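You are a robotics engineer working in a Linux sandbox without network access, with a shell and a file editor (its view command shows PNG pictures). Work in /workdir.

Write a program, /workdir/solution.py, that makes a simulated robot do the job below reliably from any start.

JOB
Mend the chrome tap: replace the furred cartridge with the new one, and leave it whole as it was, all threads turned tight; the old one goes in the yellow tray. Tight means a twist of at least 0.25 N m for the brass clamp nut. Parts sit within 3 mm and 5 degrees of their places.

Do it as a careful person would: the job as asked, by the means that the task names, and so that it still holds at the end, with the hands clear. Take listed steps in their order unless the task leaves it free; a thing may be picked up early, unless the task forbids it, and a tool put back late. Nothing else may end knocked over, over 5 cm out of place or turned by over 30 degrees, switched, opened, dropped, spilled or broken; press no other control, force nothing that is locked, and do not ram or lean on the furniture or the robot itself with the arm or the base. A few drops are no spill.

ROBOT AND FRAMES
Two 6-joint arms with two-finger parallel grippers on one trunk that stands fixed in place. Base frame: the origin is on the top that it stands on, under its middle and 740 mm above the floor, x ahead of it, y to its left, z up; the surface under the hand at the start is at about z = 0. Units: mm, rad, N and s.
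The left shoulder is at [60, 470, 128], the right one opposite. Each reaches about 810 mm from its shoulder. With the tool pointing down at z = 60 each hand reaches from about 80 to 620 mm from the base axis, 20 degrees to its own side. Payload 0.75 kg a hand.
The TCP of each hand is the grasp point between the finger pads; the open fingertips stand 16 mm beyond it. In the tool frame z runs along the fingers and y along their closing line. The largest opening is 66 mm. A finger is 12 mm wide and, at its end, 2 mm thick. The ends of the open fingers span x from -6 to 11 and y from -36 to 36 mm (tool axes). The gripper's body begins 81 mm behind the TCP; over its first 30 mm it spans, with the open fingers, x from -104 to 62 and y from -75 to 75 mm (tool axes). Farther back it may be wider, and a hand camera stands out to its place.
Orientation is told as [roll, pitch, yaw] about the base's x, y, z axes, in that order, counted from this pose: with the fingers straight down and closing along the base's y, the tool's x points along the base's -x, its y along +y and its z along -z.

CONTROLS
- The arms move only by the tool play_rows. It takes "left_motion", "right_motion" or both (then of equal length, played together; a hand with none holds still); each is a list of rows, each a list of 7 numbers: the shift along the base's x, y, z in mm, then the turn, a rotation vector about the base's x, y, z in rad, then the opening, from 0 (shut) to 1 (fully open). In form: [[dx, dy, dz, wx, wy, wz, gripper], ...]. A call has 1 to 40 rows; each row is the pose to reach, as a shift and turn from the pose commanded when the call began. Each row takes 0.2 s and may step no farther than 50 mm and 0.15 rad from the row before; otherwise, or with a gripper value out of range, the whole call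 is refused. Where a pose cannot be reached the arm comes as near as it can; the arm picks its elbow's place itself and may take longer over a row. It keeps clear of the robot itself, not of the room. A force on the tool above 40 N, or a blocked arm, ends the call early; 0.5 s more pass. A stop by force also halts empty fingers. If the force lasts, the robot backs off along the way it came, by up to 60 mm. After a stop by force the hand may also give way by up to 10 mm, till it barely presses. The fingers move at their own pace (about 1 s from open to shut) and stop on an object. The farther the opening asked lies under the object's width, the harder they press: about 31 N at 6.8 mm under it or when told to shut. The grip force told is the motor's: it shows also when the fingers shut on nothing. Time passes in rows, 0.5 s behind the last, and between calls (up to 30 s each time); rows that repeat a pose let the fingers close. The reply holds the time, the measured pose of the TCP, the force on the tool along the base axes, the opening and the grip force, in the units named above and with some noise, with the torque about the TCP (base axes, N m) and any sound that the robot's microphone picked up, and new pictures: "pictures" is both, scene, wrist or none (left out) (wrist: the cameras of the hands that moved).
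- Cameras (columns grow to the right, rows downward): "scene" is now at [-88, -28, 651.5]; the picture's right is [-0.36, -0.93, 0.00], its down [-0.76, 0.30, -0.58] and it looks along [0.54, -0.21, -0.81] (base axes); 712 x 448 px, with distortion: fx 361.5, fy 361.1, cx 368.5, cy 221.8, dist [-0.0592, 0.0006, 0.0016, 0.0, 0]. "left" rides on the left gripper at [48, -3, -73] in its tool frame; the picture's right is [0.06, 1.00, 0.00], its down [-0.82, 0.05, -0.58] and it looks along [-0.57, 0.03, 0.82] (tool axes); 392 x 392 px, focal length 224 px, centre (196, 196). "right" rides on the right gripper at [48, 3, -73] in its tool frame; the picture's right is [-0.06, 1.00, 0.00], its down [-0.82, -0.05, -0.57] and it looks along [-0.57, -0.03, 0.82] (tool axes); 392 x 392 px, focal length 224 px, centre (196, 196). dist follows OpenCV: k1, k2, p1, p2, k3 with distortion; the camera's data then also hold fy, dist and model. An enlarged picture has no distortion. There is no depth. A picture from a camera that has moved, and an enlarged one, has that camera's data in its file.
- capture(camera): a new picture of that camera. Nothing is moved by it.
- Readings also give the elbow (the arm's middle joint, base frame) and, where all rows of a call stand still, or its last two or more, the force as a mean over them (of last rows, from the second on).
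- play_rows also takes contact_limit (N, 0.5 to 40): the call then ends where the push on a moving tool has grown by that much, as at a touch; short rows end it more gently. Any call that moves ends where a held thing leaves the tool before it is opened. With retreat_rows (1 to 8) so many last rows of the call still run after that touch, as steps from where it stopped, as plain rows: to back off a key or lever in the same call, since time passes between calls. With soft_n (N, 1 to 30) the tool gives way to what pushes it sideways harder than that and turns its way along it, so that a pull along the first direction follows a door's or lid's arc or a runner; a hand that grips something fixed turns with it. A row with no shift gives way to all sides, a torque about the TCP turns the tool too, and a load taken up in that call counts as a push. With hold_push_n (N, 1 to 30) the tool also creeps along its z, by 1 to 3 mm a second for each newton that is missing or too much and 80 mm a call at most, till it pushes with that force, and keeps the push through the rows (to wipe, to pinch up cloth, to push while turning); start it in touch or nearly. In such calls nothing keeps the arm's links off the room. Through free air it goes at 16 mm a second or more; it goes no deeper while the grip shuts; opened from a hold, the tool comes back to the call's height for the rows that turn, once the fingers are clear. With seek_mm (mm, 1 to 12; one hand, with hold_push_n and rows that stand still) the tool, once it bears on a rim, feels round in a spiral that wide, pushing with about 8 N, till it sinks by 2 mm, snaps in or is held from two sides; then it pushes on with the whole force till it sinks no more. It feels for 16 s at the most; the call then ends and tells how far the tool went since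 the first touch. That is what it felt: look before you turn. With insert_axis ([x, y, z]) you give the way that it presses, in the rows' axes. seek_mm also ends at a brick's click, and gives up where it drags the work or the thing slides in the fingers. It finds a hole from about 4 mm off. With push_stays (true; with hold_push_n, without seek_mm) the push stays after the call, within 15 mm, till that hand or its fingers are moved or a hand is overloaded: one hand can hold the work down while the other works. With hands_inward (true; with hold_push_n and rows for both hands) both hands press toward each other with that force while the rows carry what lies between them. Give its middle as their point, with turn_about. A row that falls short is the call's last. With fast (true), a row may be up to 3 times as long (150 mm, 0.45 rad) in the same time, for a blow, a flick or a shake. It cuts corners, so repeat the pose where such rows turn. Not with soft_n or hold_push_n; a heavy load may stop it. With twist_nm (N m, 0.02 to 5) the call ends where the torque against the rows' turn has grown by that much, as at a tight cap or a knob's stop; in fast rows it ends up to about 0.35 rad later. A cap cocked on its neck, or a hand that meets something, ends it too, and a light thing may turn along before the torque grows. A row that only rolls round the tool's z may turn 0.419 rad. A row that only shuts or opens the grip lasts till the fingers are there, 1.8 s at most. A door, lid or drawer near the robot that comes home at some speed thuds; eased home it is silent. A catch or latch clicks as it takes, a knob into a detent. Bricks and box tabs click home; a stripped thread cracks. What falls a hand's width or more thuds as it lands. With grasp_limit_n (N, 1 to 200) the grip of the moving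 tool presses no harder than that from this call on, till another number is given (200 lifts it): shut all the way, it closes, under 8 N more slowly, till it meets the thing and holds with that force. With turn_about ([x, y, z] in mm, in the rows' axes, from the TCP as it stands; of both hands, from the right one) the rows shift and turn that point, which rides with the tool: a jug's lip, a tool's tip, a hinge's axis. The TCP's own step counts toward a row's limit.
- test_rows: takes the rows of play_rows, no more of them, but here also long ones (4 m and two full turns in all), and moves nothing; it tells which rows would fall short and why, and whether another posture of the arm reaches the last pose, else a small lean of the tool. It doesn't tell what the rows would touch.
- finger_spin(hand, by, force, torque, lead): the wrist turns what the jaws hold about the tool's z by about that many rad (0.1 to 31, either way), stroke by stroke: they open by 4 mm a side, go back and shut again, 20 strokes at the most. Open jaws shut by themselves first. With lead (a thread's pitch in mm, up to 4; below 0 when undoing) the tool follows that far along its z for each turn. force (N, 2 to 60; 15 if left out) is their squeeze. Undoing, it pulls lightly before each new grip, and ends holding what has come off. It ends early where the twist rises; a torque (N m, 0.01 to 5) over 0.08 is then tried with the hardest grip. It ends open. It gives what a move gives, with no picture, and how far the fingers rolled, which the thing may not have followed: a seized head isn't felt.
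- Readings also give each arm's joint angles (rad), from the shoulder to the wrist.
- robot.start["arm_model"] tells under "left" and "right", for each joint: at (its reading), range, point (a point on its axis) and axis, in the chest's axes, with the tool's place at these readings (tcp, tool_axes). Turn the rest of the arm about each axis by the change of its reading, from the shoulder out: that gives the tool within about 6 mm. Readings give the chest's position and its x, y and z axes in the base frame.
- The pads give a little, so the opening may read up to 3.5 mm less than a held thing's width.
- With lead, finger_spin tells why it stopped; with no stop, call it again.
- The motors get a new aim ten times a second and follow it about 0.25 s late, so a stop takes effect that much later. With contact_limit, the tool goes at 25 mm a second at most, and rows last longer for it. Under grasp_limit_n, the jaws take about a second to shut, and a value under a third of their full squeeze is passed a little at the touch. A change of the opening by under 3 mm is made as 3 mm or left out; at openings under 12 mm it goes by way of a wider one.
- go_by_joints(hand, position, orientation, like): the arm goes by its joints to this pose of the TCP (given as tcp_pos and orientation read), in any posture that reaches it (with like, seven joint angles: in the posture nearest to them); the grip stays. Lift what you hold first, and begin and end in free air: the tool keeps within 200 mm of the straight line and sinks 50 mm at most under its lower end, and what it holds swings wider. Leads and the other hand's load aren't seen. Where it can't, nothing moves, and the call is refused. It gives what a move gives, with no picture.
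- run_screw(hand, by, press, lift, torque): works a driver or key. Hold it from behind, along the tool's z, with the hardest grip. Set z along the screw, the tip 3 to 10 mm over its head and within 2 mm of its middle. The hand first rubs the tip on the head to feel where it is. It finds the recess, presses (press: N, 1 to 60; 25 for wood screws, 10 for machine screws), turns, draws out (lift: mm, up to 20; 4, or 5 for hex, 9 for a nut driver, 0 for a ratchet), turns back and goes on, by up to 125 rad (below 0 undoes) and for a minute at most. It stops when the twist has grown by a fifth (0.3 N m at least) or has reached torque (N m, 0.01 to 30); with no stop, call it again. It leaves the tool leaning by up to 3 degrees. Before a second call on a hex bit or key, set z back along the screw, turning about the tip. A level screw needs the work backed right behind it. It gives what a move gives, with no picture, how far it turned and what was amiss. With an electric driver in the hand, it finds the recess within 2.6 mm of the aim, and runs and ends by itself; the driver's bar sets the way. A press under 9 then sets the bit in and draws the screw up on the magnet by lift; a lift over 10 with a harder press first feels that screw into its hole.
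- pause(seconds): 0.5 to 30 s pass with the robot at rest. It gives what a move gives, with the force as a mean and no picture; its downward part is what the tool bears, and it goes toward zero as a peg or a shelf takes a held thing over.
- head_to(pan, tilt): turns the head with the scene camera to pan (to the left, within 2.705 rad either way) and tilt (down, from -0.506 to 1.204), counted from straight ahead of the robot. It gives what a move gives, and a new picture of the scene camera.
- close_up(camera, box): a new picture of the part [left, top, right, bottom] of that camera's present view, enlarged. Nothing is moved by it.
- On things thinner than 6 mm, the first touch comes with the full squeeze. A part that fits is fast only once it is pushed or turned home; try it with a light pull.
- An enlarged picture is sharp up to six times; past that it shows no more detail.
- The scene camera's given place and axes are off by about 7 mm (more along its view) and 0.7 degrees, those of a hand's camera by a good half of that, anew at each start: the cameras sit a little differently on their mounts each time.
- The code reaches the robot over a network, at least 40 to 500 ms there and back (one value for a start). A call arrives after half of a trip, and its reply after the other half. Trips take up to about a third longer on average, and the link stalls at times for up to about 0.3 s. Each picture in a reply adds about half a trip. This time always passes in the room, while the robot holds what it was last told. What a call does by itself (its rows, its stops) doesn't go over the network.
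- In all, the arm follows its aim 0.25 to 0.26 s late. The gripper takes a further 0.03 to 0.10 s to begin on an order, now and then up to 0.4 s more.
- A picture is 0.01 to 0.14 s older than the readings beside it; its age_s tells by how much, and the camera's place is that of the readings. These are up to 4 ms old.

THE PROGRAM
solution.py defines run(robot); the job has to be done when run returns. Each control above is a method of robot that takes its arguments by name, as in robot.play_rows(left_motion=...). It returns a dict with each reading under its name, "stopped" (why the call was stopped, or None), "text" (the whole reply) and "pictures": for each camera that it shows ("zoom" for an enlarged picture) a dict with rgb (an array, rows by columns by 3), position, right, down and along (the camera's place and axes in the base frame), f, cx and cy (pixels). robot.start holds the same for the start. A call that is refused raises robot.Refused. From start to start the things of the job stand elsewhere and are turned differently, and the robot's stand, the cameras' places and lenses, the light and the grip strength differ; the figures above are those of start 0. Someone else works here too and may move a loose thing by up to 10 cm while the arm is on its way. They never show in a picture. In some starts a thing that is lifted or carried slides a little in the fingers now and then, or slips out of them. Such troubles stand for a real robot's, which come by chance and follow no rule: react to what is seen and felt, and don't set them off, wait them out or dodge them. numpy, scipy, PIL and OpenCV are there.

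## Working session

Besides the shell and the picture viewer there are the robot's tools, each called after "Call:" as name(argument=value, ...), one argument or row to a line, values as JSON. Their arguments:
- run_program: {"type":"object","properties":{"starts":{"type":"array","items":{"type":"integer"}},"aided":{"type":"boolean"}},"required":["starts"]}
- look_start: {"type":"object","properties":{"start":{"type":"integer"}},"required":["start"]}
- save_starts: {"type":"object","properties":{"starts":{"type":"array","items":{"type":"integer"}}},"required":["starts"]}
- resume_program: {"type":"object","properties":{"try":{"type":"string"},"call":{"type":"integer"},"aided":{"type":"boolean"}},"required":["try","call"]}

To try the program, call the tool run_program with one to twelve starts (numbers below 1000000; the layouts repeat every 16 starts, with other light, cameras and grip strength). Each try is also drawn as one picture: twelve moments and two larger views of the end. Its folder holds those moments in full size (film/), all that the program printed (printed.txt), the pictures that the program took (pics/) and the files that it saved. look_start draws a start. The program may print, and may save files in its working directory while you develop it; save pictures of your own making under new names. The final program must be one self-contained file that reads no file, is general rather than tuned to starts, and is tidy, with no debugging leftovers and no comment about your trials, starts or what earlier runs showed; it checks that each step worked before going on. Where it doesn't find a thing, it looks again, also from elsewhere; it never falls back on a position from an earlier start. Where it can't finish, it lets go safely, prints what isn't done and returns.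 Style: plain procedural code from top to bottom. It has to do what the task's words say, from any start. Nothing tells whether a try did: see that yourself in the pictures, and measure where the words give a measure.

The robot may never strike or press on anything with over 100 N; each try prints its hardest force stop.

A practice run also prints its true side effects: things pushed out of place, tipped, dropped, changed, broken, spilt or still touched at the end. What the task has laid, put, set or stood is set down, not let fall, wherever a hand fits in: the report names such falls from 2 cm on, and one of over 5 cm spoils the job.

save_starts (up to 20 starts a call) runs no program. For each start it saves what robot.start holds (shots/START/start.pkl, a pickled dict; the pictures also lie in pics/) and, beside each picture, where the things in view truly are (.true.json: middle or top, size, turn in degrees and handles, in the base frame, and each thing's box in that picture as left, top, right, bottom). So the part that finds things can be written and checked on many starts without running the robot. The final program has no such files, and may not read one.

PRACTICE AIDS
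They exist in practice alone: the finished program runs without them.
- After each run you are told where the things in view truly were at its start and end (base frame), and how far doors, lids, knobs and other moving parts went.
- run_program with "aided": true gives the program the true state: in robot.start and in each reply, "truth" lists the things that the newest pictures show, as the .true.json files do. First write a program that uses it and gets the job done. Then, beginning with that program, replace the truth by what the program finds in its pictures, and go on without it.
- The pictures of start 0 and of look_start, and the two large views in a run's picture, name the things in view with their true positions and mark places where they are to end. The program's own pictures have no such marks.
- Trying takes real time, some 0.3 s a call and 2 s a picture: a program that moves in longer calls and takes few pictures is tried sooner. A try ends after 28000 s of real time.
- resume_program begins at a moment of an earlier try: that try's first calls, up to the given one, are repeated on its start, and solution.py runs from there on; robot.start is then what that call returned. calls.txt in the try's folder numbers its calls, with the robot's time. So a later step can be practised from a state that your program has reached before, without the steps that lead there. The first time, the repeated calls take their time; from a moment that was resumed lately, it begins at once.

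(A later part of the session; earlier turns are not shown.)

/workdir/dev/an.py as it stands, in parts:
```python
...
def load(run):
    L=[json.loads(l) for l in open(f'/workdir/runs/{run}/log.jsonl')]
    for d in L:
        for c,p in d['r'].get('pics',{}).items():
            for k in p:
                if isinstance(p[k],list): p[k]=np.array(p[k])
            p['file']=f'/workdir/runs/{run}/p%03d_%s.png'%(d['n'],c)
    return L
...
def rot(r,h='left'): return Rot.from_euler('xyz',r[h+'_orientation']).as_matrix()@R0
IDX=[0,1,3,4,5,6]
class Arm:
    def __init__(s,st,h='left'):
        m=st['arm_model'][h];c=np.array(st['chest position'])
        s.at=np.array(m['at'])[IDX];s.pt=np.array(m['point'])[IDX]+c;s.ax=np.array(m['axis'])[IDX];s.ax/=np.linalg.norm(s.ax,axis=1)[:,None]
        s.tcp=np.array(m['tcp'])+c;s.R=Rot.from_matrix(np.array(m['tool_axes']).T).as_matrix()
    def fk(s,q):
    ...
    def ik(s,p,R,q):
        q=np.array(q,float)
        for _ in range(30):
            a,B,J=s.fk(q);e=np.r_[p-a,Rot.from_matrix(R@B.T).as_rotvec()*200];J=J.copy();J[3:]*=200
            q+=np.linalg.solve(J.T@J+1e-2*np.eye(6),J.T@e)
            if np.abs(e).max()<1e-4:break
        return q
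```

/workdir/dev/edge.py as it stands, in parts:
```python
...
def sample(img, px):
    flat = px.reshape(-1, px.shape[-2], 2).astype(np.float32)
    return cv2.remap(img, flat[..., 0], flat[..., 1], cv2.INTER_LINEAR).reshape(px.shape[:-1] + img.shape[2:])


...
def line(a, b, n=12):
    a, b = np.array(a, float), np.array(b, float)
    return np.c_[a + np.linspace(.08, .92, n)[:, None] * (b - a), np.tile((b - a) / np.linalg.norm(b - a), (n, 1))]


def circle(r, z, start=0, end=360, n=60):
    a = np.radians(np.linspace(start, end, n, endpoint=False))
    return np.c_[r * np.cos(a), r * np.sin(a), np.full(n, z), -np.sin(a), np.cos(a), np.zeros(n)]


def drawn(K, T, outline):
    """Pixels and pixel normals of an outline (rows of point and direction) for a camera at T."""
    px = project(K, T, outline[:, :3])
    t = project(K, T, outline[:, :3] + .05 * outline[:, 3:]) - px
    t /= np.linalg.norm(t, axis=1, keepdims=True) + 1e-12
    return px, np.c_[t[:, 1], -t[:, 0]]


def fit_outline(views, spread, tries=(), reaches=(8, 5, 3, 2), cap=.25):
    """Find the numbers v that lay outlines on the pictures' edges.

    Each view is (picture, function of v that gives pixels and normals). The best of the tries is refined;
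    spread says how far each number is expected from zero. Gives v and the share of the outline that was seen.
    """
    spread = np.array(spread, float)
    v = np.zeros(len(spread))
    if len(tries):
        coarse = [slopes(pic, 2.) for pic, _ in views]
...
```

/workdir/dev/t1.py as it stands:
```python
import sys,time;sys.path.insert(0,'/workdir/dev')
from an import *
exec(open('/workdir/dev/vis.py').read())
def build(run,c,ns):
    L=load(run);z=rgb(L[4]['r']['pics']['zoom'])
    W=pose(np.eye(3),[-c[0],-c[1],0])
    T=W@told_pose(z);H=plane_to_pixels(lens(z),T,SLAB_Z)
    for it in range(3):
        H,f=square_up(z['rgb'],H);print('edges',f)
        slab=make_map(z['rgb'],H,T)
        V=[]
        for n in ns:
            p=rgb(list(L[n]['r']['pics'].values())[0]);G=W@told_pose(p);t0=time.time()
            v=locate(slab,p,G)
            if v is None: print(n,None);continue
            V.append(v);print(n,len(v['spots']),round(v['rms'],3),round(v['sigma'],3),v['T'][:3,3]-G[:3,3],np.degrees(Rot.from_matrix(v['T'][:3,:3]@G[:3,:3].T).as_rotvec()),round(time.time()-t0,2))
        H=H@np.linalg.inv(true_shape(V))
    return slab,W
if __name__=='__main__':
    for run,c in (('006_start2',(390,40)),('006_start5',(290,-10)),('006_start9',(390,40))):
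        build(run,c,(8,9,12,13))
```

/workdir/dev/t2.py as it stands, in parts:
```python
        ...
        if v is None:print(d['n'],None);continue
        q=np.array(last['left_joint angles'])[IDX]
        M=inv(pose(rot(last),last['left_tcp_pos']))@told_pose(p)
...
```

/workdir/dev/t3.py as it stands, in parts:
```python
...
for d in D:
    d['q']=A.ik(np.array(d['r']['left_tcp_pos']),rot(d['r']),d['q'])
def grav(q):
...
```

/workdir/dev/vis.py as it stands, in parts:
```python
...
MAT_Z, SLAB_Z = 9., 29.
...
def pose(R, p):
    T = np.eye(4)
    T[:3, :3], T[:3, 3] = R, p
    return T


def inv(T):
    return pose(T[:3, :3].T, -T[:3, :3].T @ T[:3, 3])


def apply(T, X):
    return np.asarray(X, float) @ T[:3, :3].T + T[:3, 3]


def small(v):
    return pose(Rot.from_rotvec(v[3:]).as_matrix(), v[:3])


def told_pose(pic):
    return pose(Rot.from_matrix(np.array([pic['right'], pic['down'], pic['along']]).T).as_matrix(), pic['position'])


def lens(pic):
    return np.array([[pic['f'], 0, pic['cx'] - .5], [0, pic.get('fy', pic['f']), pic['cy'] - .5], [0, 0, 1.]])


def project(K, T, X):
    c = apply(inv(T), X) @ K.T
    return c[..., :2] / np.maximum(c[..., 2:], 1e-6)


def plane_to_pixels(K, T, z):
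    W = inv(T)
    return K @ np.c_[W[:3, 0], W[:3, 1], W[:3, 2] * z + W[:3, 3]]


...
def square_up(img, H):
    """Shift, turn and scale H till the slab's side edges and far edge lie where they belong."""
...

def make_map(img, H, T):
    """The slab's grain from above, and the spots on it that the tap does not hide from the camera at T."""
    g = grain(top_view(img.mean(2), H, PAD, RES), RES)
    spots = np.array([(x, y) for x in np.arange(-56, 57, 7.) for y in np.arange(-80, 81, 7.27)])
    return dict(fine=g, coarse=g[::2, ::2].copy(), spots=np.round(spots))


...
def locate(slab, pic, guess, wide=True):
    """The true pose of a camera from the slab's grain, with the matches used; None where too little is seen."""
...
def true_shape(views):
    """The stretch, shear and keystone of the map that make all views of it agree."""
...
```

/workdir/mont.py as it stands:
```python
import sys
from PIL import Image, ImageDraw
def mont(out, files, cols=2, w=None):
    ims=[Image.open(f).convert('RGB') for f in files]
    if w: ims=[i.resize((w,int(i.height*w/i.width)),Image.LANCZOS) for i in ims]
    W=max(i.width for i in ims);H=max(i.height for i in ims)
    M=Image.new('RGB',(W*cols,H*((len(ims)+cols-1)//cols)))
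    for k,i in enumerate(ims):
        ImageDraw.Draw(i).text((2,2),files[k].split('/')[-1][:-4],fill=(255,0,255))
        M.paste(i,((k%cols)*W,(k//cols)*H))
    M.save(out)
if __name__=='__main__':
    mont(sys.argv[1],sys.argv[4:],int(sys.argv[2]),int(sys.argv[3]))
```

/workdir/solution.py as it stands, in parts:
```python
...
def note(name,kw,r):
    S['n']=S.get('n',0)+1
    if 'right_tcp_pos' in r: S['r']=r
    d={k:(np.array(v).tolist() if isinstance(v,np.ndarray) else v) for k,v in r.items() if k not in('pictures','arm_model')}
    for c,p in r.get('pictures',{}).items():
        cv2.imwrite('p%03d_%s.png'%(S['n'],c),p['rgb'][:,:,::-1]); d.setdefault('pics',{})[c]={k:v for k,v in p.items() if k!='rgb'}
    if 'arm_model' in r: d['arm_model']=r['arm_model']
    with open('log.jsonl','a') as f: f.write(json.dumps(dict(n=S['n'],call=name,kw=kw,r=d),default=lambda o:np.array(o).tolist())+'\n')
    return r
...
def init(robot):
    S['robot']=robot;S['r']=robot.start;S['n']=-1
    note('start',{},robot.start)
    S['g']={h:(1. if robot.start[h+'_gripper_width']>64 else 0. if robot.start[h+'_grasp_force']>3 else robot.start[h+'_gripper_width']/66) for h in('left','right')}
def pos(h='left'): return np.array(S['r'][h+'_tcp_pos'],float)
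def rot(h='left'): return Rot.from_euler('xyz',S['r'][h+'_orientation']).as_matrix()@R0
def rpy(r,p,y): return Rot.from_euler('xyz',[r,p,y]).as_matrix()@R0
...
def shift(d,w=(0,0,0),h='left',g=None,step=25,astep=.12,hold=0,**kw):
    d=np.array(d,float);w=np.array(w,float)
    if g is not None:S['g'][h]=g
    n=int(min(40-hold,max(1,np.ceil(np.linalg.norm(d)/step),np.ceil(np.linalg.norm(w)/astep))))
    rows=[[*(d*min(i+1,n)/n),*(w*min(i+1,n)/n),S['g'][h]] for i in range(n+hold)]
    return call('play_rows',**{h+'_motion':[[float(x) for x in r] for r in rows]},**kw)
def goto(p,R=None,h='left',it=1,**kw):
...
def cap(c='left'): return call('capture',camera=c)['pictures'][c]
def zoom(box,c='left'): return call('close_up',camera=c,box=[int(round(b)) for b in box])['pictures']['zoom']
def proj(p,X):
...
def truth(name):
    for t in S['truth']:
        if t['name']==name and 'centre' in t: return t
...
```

View /workdir/pics/a.png

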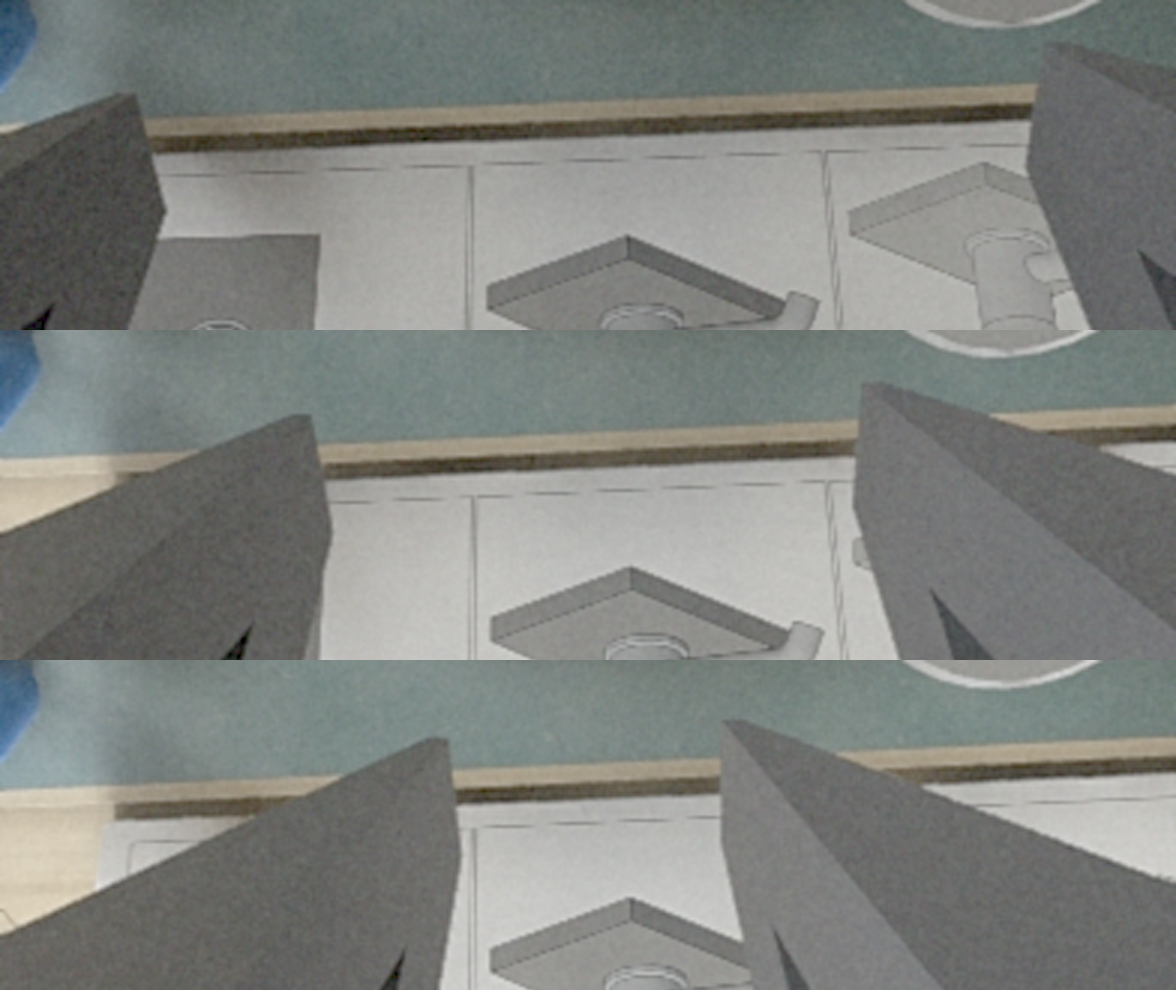

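```bash
cd /workdir/dev; cat > t6.py <<'E'
from t1 import *
exec(open('/workdir/dev/edge.py').read())
P='/workdir/runs/004_start0/pics/'
def ld(n):
    p={k:(np.array(v) if isinstance(v,list) else v) for k,v in json.load(open(P+n+'.json')).items()};p['rgb']=cv2.imread(P+n+'.png')[:,:,::-1].copy();return p
pics=[ld(n) for n in('008_zoom','012_zoom','015_zoom')];Wd=[65.9,40.1,19.9];K=lens(pics[0])
Rc=Rot.from_matrix(np.array([[-.06,.998,0],[-.817,-.049,-.574],[-.574,-.034,.818]]).T).as_matrix();M0=pose(Rc,[48,3,-73])
obs=np.array([[[135,94],[166,212],[1043,43],[1027,166]],[[311,85],[331,204],[861,52],[853,173]],[[447,79],[462,194],[721,61],[721,186]]])
obs=(obs+.5)/3-.5+[0,90]
def pts(w,g): return np.array([[g[0],-w/2-g[1],16+g[2]],[-g[0],-w/2-g[3],16-g[2]],[g[0],w/2+g[1],16+g[2]],[-g[0],w/2+g[3],16-g[2]]])
def f(v):
    T=small(v[:6])@M0
    return np.r_[np.ravel([project(K,T,pts(w,v[6:]))-o for w,o in zip(Wd,obs)]),v[3:6]/.007*.3]
r=least_squares(f,np.r_[np.zeros(6),6,0,0,0]);print(r.x,r.fun.std());T=small(r.x[:6])@M0;print(T[:3,3])
g=r.x[6:]
def outline(w,u):
    o=[]
    for s in(-1,1):
        m=np.array([1,s,1.]);A=np.array([g[0],w/2+g[1],16]);B=np.array([-g[0],w/2+g[3],16])
        A2=A+[0,u[0],0]
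        o+=[line(A*m,B*m),line(A2*m,(A2+[u[1],u[2],-16])*m),line(B*m,(B+[u[3],u[4],-16])*m)]
    return np.vstack(o)
u0=np.array([1.2,4,10,-4,1.])
views=[(p,(lambda v,w=w:drawn(K,T,outline(w,u0+v)))) for p,w in zip(pics,Wd)]
rng=np.random.default_rng(0)
v,q=fit_outline(views,[1,3,3,3,3],tries=rng.normal(size=(3000,5))*[.3,3,4,3,2],reaches=(8,5,3,2,2));print(u0+v,q)
ims=[]
for p,d in views:
    im=cv2.resize(p['rgb'][90:230],None,fx=3,fy=3,interpolation=cv2.INTER_CUBIC);im=(255*(im[:,:,::-1]/255.)**.5).astype(np.uint8).copy()
    for x in d(v)[0]: cv2.circle(im,tuple(((x+.5-[0,90])*3).astype(int)),2,(0,0,255),-1)
    ims.append(im[:330])
cv2.imwrite('../pics/a.png',cv2.resize(np.vstack(ims),None,fx=.7,fy=.7,interpolation=cv2.INTER_AREA))
E
python3 t6.py
```

```text
[-2.081 -0.252 -0.676  0.001  0.     0.002  4.801 -0.018  0.339 -0.105] 0.3890775141512547
[ 45.913   2.879 -73.675]
[ 2.004  3.516  6.411 -6.191  1.667] 0.9027777777777778
```

View /workdir/pics/a.png

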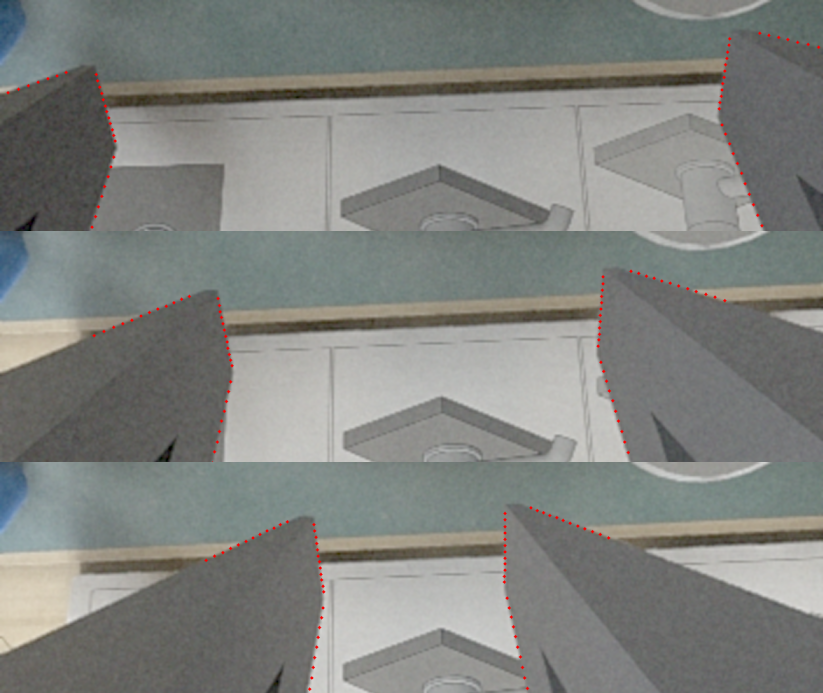

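```bash
cd /workdir/dev; cat > head.py <<'E'
import cv2
import numpy as np
from scipy.ndimage import map_coordinates
from scipy.optimize import least_squares
from scipy.spatial.transform import Rotation as Rot

DOWN = np.diag([-1., 1., -1.])
TURNING = [0, 1, 3, 4, 5, 6]


class Trouble(Exception):
    pass


E
cat > core.py <<'E'
def rotation(v):
    return cv2.Rodrigues(np.asarray(v, float))[0]


def rotation_vector(R):
    return Rot.from_matrix(R).as_rotvec()


def aimed(p, yaw, tilt=0.):
    """Tool pose at p, turned by yaw about the vertical, the fingers swung forward by tilt (degrees)."""
    return pose(rotation([0, 0, np.radians(yaw)]) @ rotation([0, -np.radians(tilt), 0]) @ DOWN, p)


def moved(T, shift):
    return pose(T[:3, :3], T[:3, 3] + shift)


def gap(A, B):
    """Shift and rotation vector that lead from pose B to pose A."""
    return np.r_[A[:3, 3] - B[:3, 3], rotation_vector(A[:3, :3] @ B[:3, :3].T)]


def act(job, control, **arguments):
    reply = getattr(job['robot'], control)(**arguments)
    if 'left_tcp_pos' in reply:
        job['now'] = reply
    return reply


def read_pose(job, hand):
    now = job['now']
    return pose(Rot.from_euler('xyz', now[hand + '_orientation']).as_matrix() @ DOWN, now[hand + '_tcp_pos'])


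def new_arm(job, hand):
    start = job['now']
    model, chest = start['arm_model'][hand], np.array(start['chest position'], float)
    axes = np.array(model['axis'], float)[TURNING]
    return dict(at=np.array(model['at'], float)[TURNING], points=np.array(model['point'], float)[TURNING] + chest,
                axes=axes / np.linalg.norm(axes, axis=1, keepdims=True), range=np.array(model['range'], float)[TURNING],
                home=pose(Rot.from_matrix(np.array(model['tool_axes']).T).as_matrix(), np.array(model['tcp']) + chest),
                mount=inv(read_pose(job, hand)) @ told_pose(start['pictures'][hand]),
                errors=np.zeros(24), trim=np.eye(4), views=[], grip=1.)


def chain(arm, q):
    """Tool pose and Jacobian at the joint angles q."""
    T, axes, points = np.eye(4), [], []
    for angle, axis, point in zip(q - arm['at'], arm['axes'], arm['points']):
        axes.append(T[:3, :3] @ axis)
        points.append(apply(T, point))
        R = rotation(axis * angle)
        T = T @ pose(R, point - R @ point)
    T = T @ arm['home']
    return T, np.r_[np.cross(axes, T[:3, 3] - points).T, np.transpose(axes)]


def solve_joints(arm, forward, goal, q):
    """Joint angles near q at which forward gives the goal, and how many mm are left over."""
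    weight = np.repeat([1., 200.], 3)
    for _ in range(40):
        miss = gap(goal, forward(q)) * weight
        if np.abs(miss).max() < .01:
            break
        J = chain(arm, q)[1] * weight[:, None]
        step = np.linalg.solve(J.T @ J + 4 * np.eye(6), J.T @ miss)
        q = np.clip(q + step / max(1, np.abs(step).max() / .4), *arm['range'].T)
    return q, np.linalg.norm(miss)


def joints(job, hand):
    arm = job[hand]
    q = np.array(job['now'][hand + '_joint angles'], float)[TURNING]
    return solve_joints(arm, lambda a: chain(arm, a)[0], read_pose(job, hand), q)[0]


def bent_tool(job, arm, q, errors):
    """The tool in the tap's frame, given the joints' offsets and sag and the errors of foot and flange."""
    T, J = chain(arm, q)
    load = -(J[:3] + np.cross(J[3:].T, -110 * T[:3, 2]).T)[2] / 500
    return small(errors[12:18]) @ job['base'] @ chain(arm, q + errors[:6] + errors[6:12] * load)[0] @ small(np.r_[errors[18:21], 0, 0, 0])


def tool_at(job, hand, q):
    return job[hand]['trim'] @ bent_tool(job, job[hand], q, job[hand]['errors'])


def tool(job, hand):
    return tool_at(job, hand, joints(job, hand))


def calibrate(job, hand):
    arm = job[hand]
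    spread = np.r_[[.05] * 6, 0.001, .03, .05, .03, .03, .001, 8, 8, 8, .006, .006, .02, 1.5, 1.5, 2, .007, .007, .007]

    def camera(errors):
        tips = pose(np.eye(3), [0, 0, 16])
        return tips @ small(np.r_[0, 0, 0, errors[21:]]) @ inv(tips) @ arm['finger_mount']

    def gaps(u):
        errors = u * spread
        return np.r_[np.ravel([gap(bent_tool(job, arm, w['q'], errors) @ camera(errors), w['T']) / np.repeat([.4, .0017], 3) / max(1, w['sigma'] / .15) for w in arm['views']]), u]
    fit = least_squares(gaps, arm['errors'] / spread, loss='soft_l1', f_scale=2., max_nfev=12)
    arm['errors'], arm['trim'] = fit.x * spread, np.eye(4)
    arm['mount'] = camera(arm['errors'])
    return np.sqrt(np.mean(fit.fun[:-24] ** 2))


def joints_for(job, hand, goal):
    return solve_joints(job[hand], lambda q: tool_at(job, hand, q), goal, joints(job, hand))


def play(job, hand, steps, grip=None, **options):
    arm = job[hand]
    if grip is not None:
        arm['grip'] = float(np.clip(grip, 0, 1))
    return act(job, 'play_rows', **{hand + '_motion': [[float(x) for x in s] + [arm['grip']] for s in steps]}, **options)


def ramp(change, pace=25., rest=0):
    n = int(np.clip(np.ceil(max(np.linalg.norm(change[:3]) / pace, np.linalg.norm(change[3:]) / min(.14, pace / 180))), 1, 40 - rest))
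    return [change * min(1, (i + 1) / n) for i in range(n + rest)]


def change_for(job, hand, goal):
    q, left = joints_for(job, hand, goal)
    if left > 3:
        raise Trouble('the %s hand cannot reach %s' % (hand, goal[:3, 3].round()))
    return gap(chain(job[hand], q)[0], read_pose(job, hand))


def go(job, hand, goal, pace=25., grip=None, rest=0, **options):
    return play(job, hand, ramp(change_for(job, hand, goal), pace, rest), grip, **options)


def picture(job, camera, box=None):
    if box is None:
        return act(job, 'capture', camera=camera)['pictures'][camera]
    return act(job, 'close_up', camera=camera, box=[int(round(b)) for b in box])['pictures']['zoom']


def finger_outline(width):
    out = []
    for side in (-1, 1):
        m = np.array([1, side, 1.])
        front, back = np.array([4.8, width / 2, 16]), np.array([-4.8, width / 2 - .1, 16])
        out += [line(front * m, back * m), line((front + [0, 2, 0]) * m, (front + [3.52, 8.41, -16]) * m), line(back * m, (back + [-6.19, 1.67, -16]) * m)]
    return np.vstack(out)


def find_fingers(job, hand):
    """Where the hand's camera sits, as told by the fingertips in its picture."""
    arm, views = job[hand], []
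    for grip in (.35, 1.):
        play(job, hand, [np.zeros(6)] * 2, grip)
        pic = picture(job, hand, [88, 68, 304, 284])
        outline = finger_outline(job['now'][hand + '_gripper_width'])
        views.append((pic, lambda v, K=lens(pic), outline=outline: drawn(K, arm['mount'] @ small(v), outline)))
    tries = [(x, y, z, 0, 0, 0) for x in np.arange(-9, 9.1, .75) for y in np.arange(-9, 9.1, .75) for z in (-6, -3, 0, 3, 6)]
    v, seen = fit_outline(views, [5, 5, 5, .004, .004, .007], tries)
    arm['finger_mount'] = arm['mount'] = arm['mount'] @ small(v)
    print(hand, 'fingers', v.round(3), arm['mount'][:3, 3].round(2), round(seen, 2))
    return seen > .6


def on_plane(pic, middle, z, half, res):
    """A camera's picture redrawn on the level plane at z round middle (base frame), lens distortion removed."""
    x, y = np.meshgrid(*[np.arange(-h, h + 1e-6, 1 / res) + m for h, m in zip(half, middle)])
    c = apply(inv(told_pose(pic)), np.stack([x, y, np.full_like(x, z)], -1))
    px = cv2.projectPoints(c.reshape(-1, 3), np.zeros(3), np.zeros(3), lens(pic), np.array(pic.get('dist', np.zeros(5)), float))[0]
    return sample(pic['rgb'].astype(np.float32), px.reshape(x.shape + (2,)))


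def box_round(pic, points, aspect=1.):
    """A box of the given shape in this camera's view that holds these points of its own frame."""
    px = cv2.projectPoints(np.array(points, float), np.zeros(3), np.zeros(3), lens(pic), np.array(pic.get('dist', np.zeros(5)), float))[0][:, 0]
    size = np.array(pic['rgb'].shape[1::-1], float)
    half = np.minimum(max(np.ptp(px[:, 0]) / aspect, np.ptp(px[:, 1])) / 2 * np.array([aspect, 1]), size / 2)
    mid = np.clip((px.min(0) + px.max(0)) / 2, half, size - half)
    return np.r_[mid - half, mid + half]


def find_slab(pic):
    """Middle and turn of the granite slab: the speckled patch inside the teal mat."""
    res, middle, half = .5, np.array([330., 0.]), np.array([330., 480.])
    top = cv2.GaussianBlur(on_plane(pic, middle, MAT_Z, half, res), (0, 0), 1)
    teal = ((top[..., 1] > 1.12 * top[..., 0]) & (top[..., 1] > .85 * top[..., 2]) & (top[..., 1] > 15)).astype(np.uint8)
    teal = cv2.morphologyEx(teal, cv2.MORPH_OPEN, np.ones((3, 3), np.uint8))
    contours = cv2.findContours(teal, cv2.RETR_EXTERNAL, cv2.CHAIN_APPROX_NONE)[0]
    if not contours:
        return None
    centre, size, angle = cv2.minAreaRect(max(contours, key=cv2.contourArea))
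    if abs(max(size) / res - 588) > 45 or abs(min(size) / res - 318) > 45:
        return None
    turn = np.radians((angle + 45) % 90 - 45)
    return np.array(centre) / res - half + middle + rotation([0, 0, turn])[:2, :2] @ [40, 0], turn


def map_slab(job):
    for pan, tilt in ((0, .95), (0, .8), (.3, .95), (-.3, .95)):
        pic = act(job, 'head_to', pan=pan, tilt=tilt)['pictures']['scene']
        found = find_slab(pic)
        if found is None:
            continue
        job['base'] = pose(np.eye(3), np.r_[-found[0], 0])
        job['base'] = small([0, 0, 0, 0, 0, -found[1]]) @ job['base']
        corners = [(x, y, SLAB_Z) for x in (-88, 88) for y in (-113, 113)]
        near = picture(job, 'scene', box_round(pic, apply(inv(job['base'] @ told_pose(pic)), corners), 1.59))
        H, misfit = square_up(near['rgb'], plane_to_pixels(lens(near), job['base'] @ told_pose(near), SLAB_Z))
        if np.abs(misfit).max() < 2:
            job['slab'] = make_map(near['rgb'], H)
            job['slab'].update(rgb=near['rgb'], H=H)
            job['overview'] = pic
            return
    raise Trouble('the tap was not found')


def survey(job, hand, stations):
    """Learn how the arm truly stands from pictures of the slab, taken at these tool poses."""
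    arm = job[hand]
    for station in stations:
        if joints_for(job, hand, station)[1] > 1:
            continue
        go(job, hand, station, 35, rest=2)
        pic, q = picture(job, hand, [49, 0, 343, 294]), joints(job, hand)
        view = locate(job['slab'], pic, tool_at(job, hand, q) @ arm['mount'])
        if view is not None:
            arm['views'].append(dict(view, q=q, pic=pic))
            if len(arm['views']) < 3:
                calibrate(job, hand)
    if len(arm['views']) < 4:
        raise Trouble('the %s camera does not make out the slab' % hand)


def refine_map(job, hand):
    arm, slab = job[hand], job['slab']
    for _ in range(2):
        slab['H'] = square_up(slab['rgb'], slab['H'] @ np.linalg.inv(true_shape(arm['views'])))[0]
        slab.update(make_map(slab['rgb'], slab['H']))
        for view in arm['views']:
            view.update(locate(slab, view['pic'], view['T'], False) or {})


def look(job, hand, box=None):
    """A picture of the hand's camera with its true pose, which is checked against the slab where that shows."""
    arm = job[hand]
    pic, q = picture(job, hand, box), joints(job, hand)
    guess = tool_at(job, hand, q) @ arm['mount']
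    view = locate(job['slab'], pic, guess, False)
    pic['sure'] = view is not None and view['sigma'] < .3
    if pic['sure']:
        arm['trim'] = view['T'] @ inv(guess) @ arm['trim']
    pic['T'] = tool_at(job, hand, q) @ arm['mount']
    print('  look', None if view is None else (len(view['spots']), round(view['sigma'], 2), gap(view['T'] @ inv(arm['mount']), guess @ inv(arm['mount'])).round(3)))
    return pic


def get_ready(job):
    for hand in ('left', 'right'):
        job[hand] = new_arm(job, hand)
    job['base'] = np.eye(4)
    for hand, side in (('left', 1), ('right', -1)):
        go(job, hand, aimed([210, 320 * side, 280], -45 * side), 40)
    map_slab(job)
    go(job, 'left', aimed([-70, 200, 190], -60, 0), 40, rest=1)
    if not find_fingers(job, 'left'):
        raise Trouble('fingers')
    survey(job, 'left', [aimed(p, yaw, tilt) for p, yaw, tilt in (
        ([-30, 90, 205], -70, 0), ([-10, 75, 200], -125, 0), ([-60, 40, 205], -25, 0), ([-70, 30, 205], 25, 0),
        ([-20, 30, 210], -50, 12), ([-50, 150, 200], -70, 15), ([-10, 150, 110], -90, 5), ([-90, 140, 100], -50, 10))])
    refine_map(job, 'left')
    print('calibration', calibrate(job, 'left'), job['left']['errors'].reshape(4, 6).round(3), len(job['left']['views']))


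E
sed -i 's/^def make_map(img, H, T):/def make_map(img, H):/; s/, and the spots on it that the tap does not hide from the camera at T\./ and the spots on it that are matched./; /^from scipy/d' vis.py; sed -i "s/make_map(z\['rgb'\],H,T)/make_map(z['rgb'],H)/; s/^from an import \*/from an import *\nfrom scipy.optimize import least_squares\nfrom scipy.ndimage import map_coordinates/" t1.py
cat > devlog.py <<'E'
import json, pickle, base64, zlib
np.set_printoptions(precision=3,suppress=True,linewidth=200)
class Logger:
    def __init__(s,robot):
        s.robot=robot;s.start=robot.start;s.Refused=robot.Refused;s.n=-1;s.job=None;s.truth={};s.note('start',{},robot.start)
    def note(s,name,kw,r):
        s.n+=1
        d={k:v for k,v in r.items() if k!='pictures'}
        for c,p in r.get('pictures',{}).items():
            cv2.imwrite('p%03d_%s.png'%(s.n,c),p['rgb'][:,:,::-1]); d.setdefault('pics',{})[c]={k:v for k,v in p.items() if k!='rgb'}
        tr=r.get('truth') or []
        for t in (tr['things'] if isinstance(tr,dict) else tr):
            if 'centre' in t: s.truth[t['name']]=t
        x={}
        j=s.job
        if j and 'left' in j and 'right' in j and 'base' in j:
            old=j['now']
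            if 'left_tcp_pos' in r: j['now']=r
            for h in('left','right'): x[h]=tool(j,h);x[h+'_mount']=j[h]['mount']
            j['now']=old
        with open('log.jsonl','a') as f: f.write(json.dumps(dict(n=s.n,call=name,kw=kw,r=d,x=x),default=lambda o:np.array(o).tolist())+'\n')
        return r
    def __getattr__(s,name):
        return lambda **kw: s.note(name,kw,getattr(s.robot,name)(**kw))
def show(job,t='',h='left'):
    r=job['now'];T=tool(job,h);e=np.degrees(Rot.from_matrix(T[:3,:3]@DOWN).as_euler('xyz'))
    extra=[l for l in r['text'].split('\n') if not l.startswith(('left_','right_','clock','chest','head','left joints','right joints'))]
    print(job['robot'].n,t,'p',T[:3,3].round(1),'o',e.round(1),'F',r[h+'_contact_force'],'T',r[h+'_wrist_torque'],'w',r[h+'_gripper_width'],r[h+'_grasp_force'],' | '.join(extra)[:400])
def save_state(job,name='state'):
    j={k:v for k,v in job.items() if k not in('robot','now')}
    for h in('left','right'): j[h]=dict(j[h],views=[{k:v for k,v in w.items() if k!='pic'} for w in j[h]['views']])
    pickle.dump(j,open('%s_%d.pkl'%(name,job['robot'].n),'wb'));print('SAVED',name,job['robot'].n)
def dev_job(robot):
    robot=Logger(robot);job=dict(robot=robot,now=robot.start)
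    if STATE: job.update(pickle.loads(zlib.decompress(base64.b64decode(STATE))))
    robot.job=job
    return job
def truths(job,*names):
    for k,t in job['robot'].truth.items():
        if any(n in k for n in names): print('   TRUTH',k,t['centre'],t['size'],'yaw',t['yaw'],'tilt',t['tilt'],t['foot_top_z'])
E
cat > build.sh <<'E'
#!/bin/bash
# build.sh main.py [state.pkl]
cd /workdir/dev
( cat head.py; for f in vis.py edge.py core.py $(ls parts.py steps.py 2>/dev/null) devlog.py; do cat $f; echo; echo; done
python3 -c "
import sys,zlib,base64
print('STATE=',repr(base64.b64encode(zlib.compress(open('/workdir/'+sys.argv[1],'rb').read())).decode()) if len(sys.argv)>1 else None)" $2
cat $1 ) > ../solution.py
python3 -m py_compile ../solution.py
E
chmod +x build.sh
cat > e4.py <<'E'
def run(robot):
    job=dev_job(robot)
    get_ready(job);print(job['base'][:3,3])
    go(job,'left',aimed([-60,120,210],-35,0))
    go(job,'left',aimed([0,0,205],-35,10));look(job,'left');save_state(job)
    for i in range(2): go(job,'left',aimed([0,0,188],-35,0));show(job)
    look(job,'left')
    for i in range(3): go(job,'left',aimed([0,0,162],-35,0),10);show(job)
    look(job,'left');picture(job,'scene',[280,150,439,250])
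    play(job,'left',[np.zeros(6)]*2,0);show(job,'shut');look(job,'left');save_state(job)
    for i in range(8):
        play(job,'left',ramp(np.array([0,0,4,0,0,0.]),2));show(job,'up');picture(job,'scene');truths(job,'lever','tap body')
    look(job,'left');picture(job,'scene',[280,150,439,250]);save_state(job)
E
./build.sh e4.py
```

```text
(no output)
```

Call:
run_program(
  starts=[2],
  aided=true,
)

```text
start 2: the program ran to its end; ended at 62 s after 56 calls; force stops 0; side effects: tp lever is still touched; picture: runs/007_start2/film.png
truly, at the start (base frame, mm): new cartridge middle [485.0, -90.0, 49.0], turned -7.0 degrees; chrome shroud middle [390.0, 40.0, 120.0], turned -90.0 degrees; chrome tap lever middle [357.0, 40.0, 152.0], turned -90.0 degrees; yellow tray top [250.0, -175.0, 13.0], turned -90.0 degrees; yellow tray middle [250.0, -175.0, 24.0], turned -90.0 degrees; mixer tap body middle [344.0, 40.0, 62.0], turned -90.0 degrees; green work shorts middle [111.0, 795.0, 33.0], its own corners (two of the hem, then the upper outer ends) [[59.0, 803.0, 1.0], [64.0, 686.0, 1.0], [172.0, 672.0, 3.0], [199.0, 821.0, 3.0]], the middle of its top edge [127.0, 716.0, 1.0], 18% lying open; plumbing job board middle [350.0, 40.0, 14.0], turned -90.0 degrees; tap leaflet middle [620.0, 40.0, 133.0], turned -90.0 degrees
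truly, at the end (base frame, mm): new cartridge middle [485.0, -90.0, 49.0], turned -7.0 degrees; chrome shroud middle [390.0, 40.0, 120.0], turned -90.0 degrees; chrome tap lever middle [355.0, 40.0, 193.0], turned -89.0 degrees; furred cartridge middle [390.0, 40.0, 118.0], turned -90.0 degrees; yellow tray top [250.0, -175.0, 13.0], turned -90.0 degrees; mixer tap body middle [344.0, 40.0, 62.0], turned -90.0 degrees; plumbing job board middle [350.0, 40.0, 14.0], turned -90.0 degrees; tap leaflet middle [620.0, 40.0, 133.0], turned -90.0 degrees; yellow tray middle [250.0, -175.0, 24.0], turned -90.0 degrees
 -0.   -0.2 -34.9] F [-7.2, 9.1, -18.1] T [-0.33, -0.31, 0.01] w 47.0 32.5 
   TRUTH chrome tap lever [357.0, 40.0, 152.0] [48.0, 114.0, 26.0] yaw -90.0 tilt 0 [139.0, 165.0]
   TRUTH mixer tap body [344.0, 40.0, 62.0] [180.0, 223.0, 105.0] yaw -90.0 tilt 0 [9.0, 114.0]
41 up p [ -1.4  -0.2 164.3] o [  0.    0.3 -35.1] F [-16.0, 18.6, -25.6] T [-0.31, -0.24, -0.05] w 47.0 32.8 
   TRUTH chrome tap lever [355.0, 40.0, 153.0] [48.0, 114.0, 26.0] yaw -90.0 tilt 1 [139.0, 167.0]
   TRUTH mixer tap body [343.0, 40.0, 62.0] [180.0, 223.0, 105.0] yaw -90.0 tilt 1 [7.0, 116.0]
43 up p [  0.2   0.8 175.2] o [ -0.1  -0.2 -34.8] F [-3.0, 3.9, -7.3] T [-0.22, -0.25, 0.04] w 47.0 32.8 heard: pop
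   TRUTH chrome tap lever [357.0, 41.0, 163.0] [48.0, 114.0, 26.0] yaw -89.0 tilt 2 [148.0, 178.0]
   TRUTH mixer tap body [344.0, 40.0, 62.0] [180.0, 223.0, 105.0] yaw -90.0 tilt 0 [9.0, 114.0]
45 up p [ -0.2   0.8 186.5] o [ -0.4  -1.  -34.6] F [-10.3, 10.5, -7.7] T [-0.18, -0.24, 0.04] w 47.0 32.9 
   TRUTH chrome tap lever [356.0, 41.0, 174.0] [48.0, 114.0, 26.0] yaw -89.0 tilt 3 [159.0, 190.0]
   TRUTH mixer tap body [344.0, 40.0, 62.0] [180.0, 223.0, 105.0] yaw -90.0 tilt 0 [9.0, 114.0]
47 up p [ -0.7   1.4 194. ] o [ -0.5  -1.3 -34.5] F [-10.5, 14.3, -7.4] T [-0.17, -0.25, 0.03] w 47.0 32.8 
   TRUTH chrome tap lever [356.0, 41.0, 182.0] [48.0, 114.0, 26.0] yaw -89.0 tilt 3 [166.0, 198.0]
   TRUTH mixer tap body [344.0, 40.0, 62.0] [180.0, 223.0, 105.0] yaw -90.0 tilt 0 [9.0, 114.0]
49 up p [ -0.5   0.6 197.5] o [ -0.6  -1.5 -34.3] F [-10.9, 11.9, -7.0] T [-0.18, -0.26, -0.01] w 47.0 32.4 
   TRUTH chrome tap lever [356.0, 40.0, 185.0] [48.0, 114.0, 26.0] yaw -89.0 tilt 3 [169.0, 201.0]
   TRUTH mixer tap body [344.0, 40.0, 62.0] [180.0, 223.0, 105.0] yaw -90.0 tilt 0 [9.0, 114.0]
51 up p [ -0.7  -0.2 201.9] o [ -0.7  -1.4 -34.1] F [-7.3, 8.1, -2.9] T [-0.15, -0.2, 0.05] w 47.0 32.7 
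   TRUTH chrome tap lever [356.0, 39.0, 190.0] [48.0, 114.0, 26.0] yaw -89.0 tilt 3 [174.0, 206.0]
   TRUTH mixer tap body [344.0, 40.0, 62.0] [180.0, 223.0, 105.0] yaw -90.0 tilt 0 [9.0, 114.0]
53 up p [ -1.6   0.4 205.3] o [ -0.8  -1.4 -33.8] F [-4.6, 3.7, -1.3] T [-0.18, -0.25, 0.03] w 47.0 32.6 
   TRUTH chrome tap lever [355.0, 40.0, 193.0] [48.0, 114.0, 26.0] yaw -89.0 tilt 3 [178.0, 209.0]
   TRUTH mixer tap body [344.0, 40.0, 62.0] [180.0, 223.0, 105.0] yaw -90.0 tilt 0 [9.0, 114.0]
  look (112, np.float64(0.3), array([ 0.335, -0.47 ,  1.049,  0.002,  0.   , -0.004]))
SAVED state 56
```

```bash
cd /workdir; R=runs/007_start2; head -26 $R/printed.txt | cut -c1-200; python3 mont.py pics/a.png 4 392 $R/p035_left.png $R/p038_left.png $R/p055_left.png $R/p056_zoom.png; grep -o '"name": "furred[^}]*}' $R/log.jsonl | tail -1
```

```text
left fingers [-0.388 -1.    -4.932  0.     0.     0.002] [ 50.4   -4.37 -75.48] 0.99
shape [-0.001  0.002  0.    -0.001] 0.073
shape [-0.  0.  0. -0.] 0.074
calibration 0.4707945110841183 [[ 0.031 -0.     0.018 -0.076 -0.032  0.013]
 [-0.     0.002 -0.021  0.    -0.004  0.   ]
 [-1.537 -1.339  0.283  0.003 -0.006  0.002]
 [ 4.256 -0.258 -1.275 -0.     0.002 -0.   ]] 8
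[-390.  -40.    0.]
  look (93, np.float64(0.19), array([ 0.429, -0.03 , -0.048, -0.   , -0.001, -0.001]))
SAVED state 28
29  p [ -0.8  -1.4 187.4] o [  0.1  -0.3 -35. ] F [-9.1, 10.4, -4.5] T [-0.19, -0.22, 0.03] w 65.9 0.1 
30  p [ -0.6  -0.6 187.5] o [ -0.3   0.2 -35. ] F [0.9, -2.2, 2.7] T [0.2, 0.05, 0.04] w 65.9 0.1 
  look (148, np.float64(0.14), array([ 0.144, -0.162, -0.061,  0.001,  0.   ,  0.   ]))
32  p [  0.8   0.6 150.3] o [  0.4   1.2 -35. ] F [17.1, -20.8, 4.3] T [0.18, 0.2, -0.02] w 65.9 0.0 
33  p [  0.4   0.5 160.5] o [  0.2   0.3 -35. ] F [14.5, -17.0, 4.3] T [0.22, 0.14, -0.05] w 65.9 0.1 
34  p [  0.8   0.1 164.9] o [  0.1  -0.2 -35. ] F [15.0, -16.2, 4.7] T [0.24, 0.12, 0.02] w 65.9 0.1 
  look (122, np.float64(0.17), array([ 0.046, -0.345, -1.54 ,  0.001,  0.002,  0.002]))
37 shut p [  0.7  -0.5 162. ] o [ -0.   -0.1 -34.8] F [11.4, -12.5, 0.7] T [0.27, 0.17, -0.03] w 47.0 33.2 
  look (121, np.float64(0.16), array([-0.137,  0.294,  1.113, -0.002, -0.002, -0.002]))
SAVED state 38
39 up p [  0.7  -0.2 163.1] o [ -0.   -0.2 -34.9] F [-7.2, 9.1, -18.1] T [-0.33, -0.31, 0.01] w 47.0 32.5 
   TRUTH chrome tap lever [357.0, 40.0, 152.0] [48.0, 114.0, 26.0] yaw -90.0 tilt 0 [139.0, 165.0]
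   TRUTH mixer tap body [344.0, 40.0, 62.0] [180.0, 223.0, 105.0] yaw -90.0 tilt 0 [9.0, 114.0]
41 up p [ -1.4  -0.2 164.3] o [  0.    0.3 -35.1] F [-16.0, 18.6, -25.6] T [-0.31, -0.24, -0.05] w 47.0 32.8 
   TRUTH chrome tap lever [355.0, 40.0, 153.0] [48.0, 114.0, 26.0] yaw -90.0 tilt 1 [139.0, 167.0]
   TRUTH mixer tap body [343.0, 40.0, 62.0] [180.0, 223.0, 105.0] yaw -90.0 tilt 1 [7.0, 116.0]
"name": "furred cartridge", "centre": [390.0, 40.0, 118.0], "size": [25.0, 25.0, 80.0], "yaw": -90.0, "tilt": 0, "foot_top_z": [78.0, 158.0]}
```

View /workdir/pics/a.png

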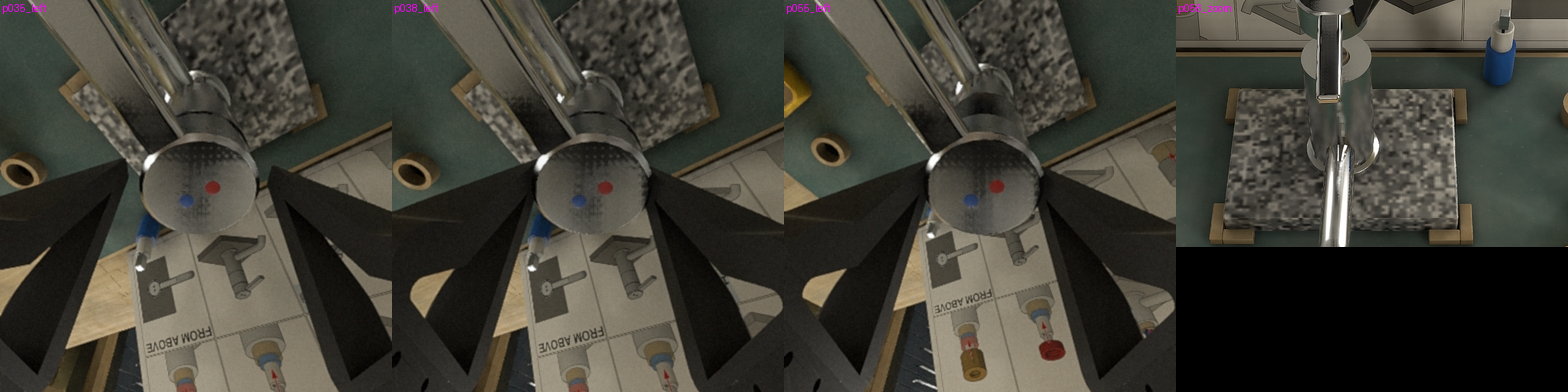

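```bash
cd /workdir/dev
cat > e5.py <<'E'
def run(robot):
    job=dev_job(robot)
    for hand in ('left', 'right'): job[hand] = new_arm(job, hand)
    job['base']=np.eye(4);arm=job['left']
    cmd=read_pose(job,'left')
    def to(T,pace=25,rest=0):
        nonlocal cmd
        c=gap(T,cmd);play(job,'left',ramp(c,pace,rest));cmd=T
    rng=np.random.default_rng(1)
    for centre in (aimed([330,170,170],-50,0),aimed([290,-15,130],-40,0)if 0 else aimed([445,110,150],-45,0)):
        to(moved(centre,[0,0,20]),30);to(centre)
        q0=joints(job,'left');q=q0.copy()
        for i in range(70):
            s=[.01,.02,.04,.06][i%4]
            q=q0+.6*(q-q0)+rng.normal(size=6)*s*[.5,.5,1,1,1,1]
            to(chain(arm,q)[0],[25,4][i//4%2],0)
            if i%5==0: act(job,'pause',seconds=1)
            if i%10==0: act(job,'pause',seconds=4)
E
./build.sh e5.py
```

```text
(no output)
```

Call:
run_program(
  starts=[2],
)

```text
start 2: the program ran to its end; ended at 285 s after 186 calls; force stops 0; side effects: none; picture: runs/008_start2/film.png
truly, at the start (base frame, mm): new cartridge middle [485.0, -90.0, 49.0], turned -7.0 degrees; chrome shroud middle [390.0, 40.0, 120.0], turned -90.0 degrees; chrome tap lever middle [357.0, 40.0, 152.0], turned -90.0 degrees; yellow tray top [250.0, -175.0, 13.0], turned -90.0 degrees; yellow tray middle [250.0, -175.0, 24.0], turned -90.0 degrees; mixer tap body middle [344.0, 40.0, 62.0], turned -90.0 degrees; green work shorts middle [111.0, 795.0, 33.0], its own corners (two of the hem, then the upper outer ends) [[59.0, 803.0, 1.0], [64.0, 686.0, 1.0], [172.0, 672.0, 3.0], [199.0, 821.0, 3.0]], the middle of its top edge [127.0, 716.0, 1.0], 18% lying open; plumbing job board middle [350.0, 40.0, 14.0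], turned -90.0 degrees; tap leaflet middle [620.0, 40.0, 133.0], turned -90.0 degrees
truly, at the end (base frame, mm): new cartridge middle [485.0, -90.0, 49.0], turned -7.0 degrees; chrome shroud middle [390.0, 40.0, 120.0], turned -90.0 degrees; chrome tap lever middle [357.0, 40.0, 152.0], turned -90.0 degrees; yellow tray top [250.0, -175.0, 13.0], turned -90.0 degrees; mixer tap body middle [343.0, 40.0, 62.0], turned -90.0 degrees; plumbing job board middle [350.0, 40.0, 14.0], turned -90.0 degrees; tap leaflet middle [620.0, 40.0, 133.0], turned -90.0 degrees; yellow tray middle [250.0, -175.0, 24.0], turned -90.0 degrees
```

```bash
cd /workdir/dev; python3 -c "import matplotlib; print(matplotlib.__version__)"; cat > plot.py <<'E'
import numpy as np, cv2
def scatter(panels,cols=3,size=(400,300),out='/workdir/pics/a.png'):
    ims=[]
    for title,sets in panels:
        W,H=size;im=np.full((H,W,3),255,np.uint8)
        X=np.concatenate([np.ravel(s[0]) for s in sets]);Y=np.concatenate([np.ravel(s[1]) for s in sets])
        x0,x1,y0,y1=X.min(),X.max()+1e-9,Y.min(),Y.max()+1e-9
        f=lambda x,y:(int(35+(x-x0)/(x1-x0)*(W-45)),int(H-20-(y-y0)/(y1-y0)*(H-40)))
        cv2.line(im,f(x0,0),f(x1,0),(200,200,200));cv2.line(im,f(0,y0),f(0,y1),(200,200,200))
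        for s,c in zip(sets,[(200,0,0),(0,0,220),(0,150,0),(0,140,200),(150,0,150),(0,0,0)]*3):
            P=[f(x,y) for x,y in zip(s[0],s[1])]
            for p in P: cv2.circle(im,p,2,c,-1)
            if len(s)>2: cv2.polylines(im,[np.array(P)],False,c)
        for t,p in((title,(60,12)),('%.3g'%y1,(0,22)),('%.3g'%y0,(0,H-22)),('%.3g'%x0,(30,H-5)),('%.3g'%x1,(W-45,H-5))): cv2.putText(im,t,p,0,.4,(0,0,0))
        ims.append(im)
    while len(ims)%cols: ims.append(ims[0]*0+255)
    cv2.imwrite(out,np.vstack([np.hstack(ims[i:i+cols]) for i in range(0,len(ims),cols)]))
E
cat > t7.py <<'E'
from an import *
from plot import scatter
L=load('008_start2');st=L[0]['r'];A=Arm(st)
pc=np.array(st['left_tcp_pos']);Rc=rot(st);D=[]
for d in L[1:]:
    r=d['r']
    if 'left_motion' in d['kw']:
        row=np.array(d['kw']['left_motion'][-1]);pc=pc+row[:3];Rc=Rot.from_rotvec(row[3:6]).as_matrix()@Rc
    q=np.array(r['left_joint angles'])[IDX];q=A.ik(np.array(r['left_tcp_pos']),rot(r),q)
    qc=A.ik(pc,Rc,q)
    D.append((d['call']=='pause',q,qc,np.r_[r['left_contact_force'],r['left_wrist_torque']],d['n'],len(d['kw'].get('left_motion',[]))))
    if r['stopped'] or 'reach' in r['text']:print(d['n'],r['stopped'],'reach' in r['text'])
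P=np.array([d[0] for d in D]);Q=np.array([d[1] for d in D])*1000;C=np.array([d[2] for d in D])*1000;F=np.array([d[3] for d in D])
E=C-Q;dQ=np.diff(Q,axis=0,prepend=Q[:1]);k=np.arange(len(D));ok=(k>2)&(np.abs(dQ).max(1)<200)
scatter([(f'J{j+1} e vs dq',[(dQ[m,j],E[m,j]) for m in (ok&~P&(k<93),ok&~P&(k>=93),ok&P)]) for j in range(6)])
import pickle;pickle.dump((P,Q,C,F),open('/tmp/fr.pkl','wb'))
E
python3 t7.py
```

```text
Traceback (most recent call last):
  File "<string>", line 1, in <module>
    import matplotlib; print(matplotlib.__version__)
    ^^^^^^^^^^^^^^^^^
ModuleNotFoundError: No module named 'matplotlib'
```

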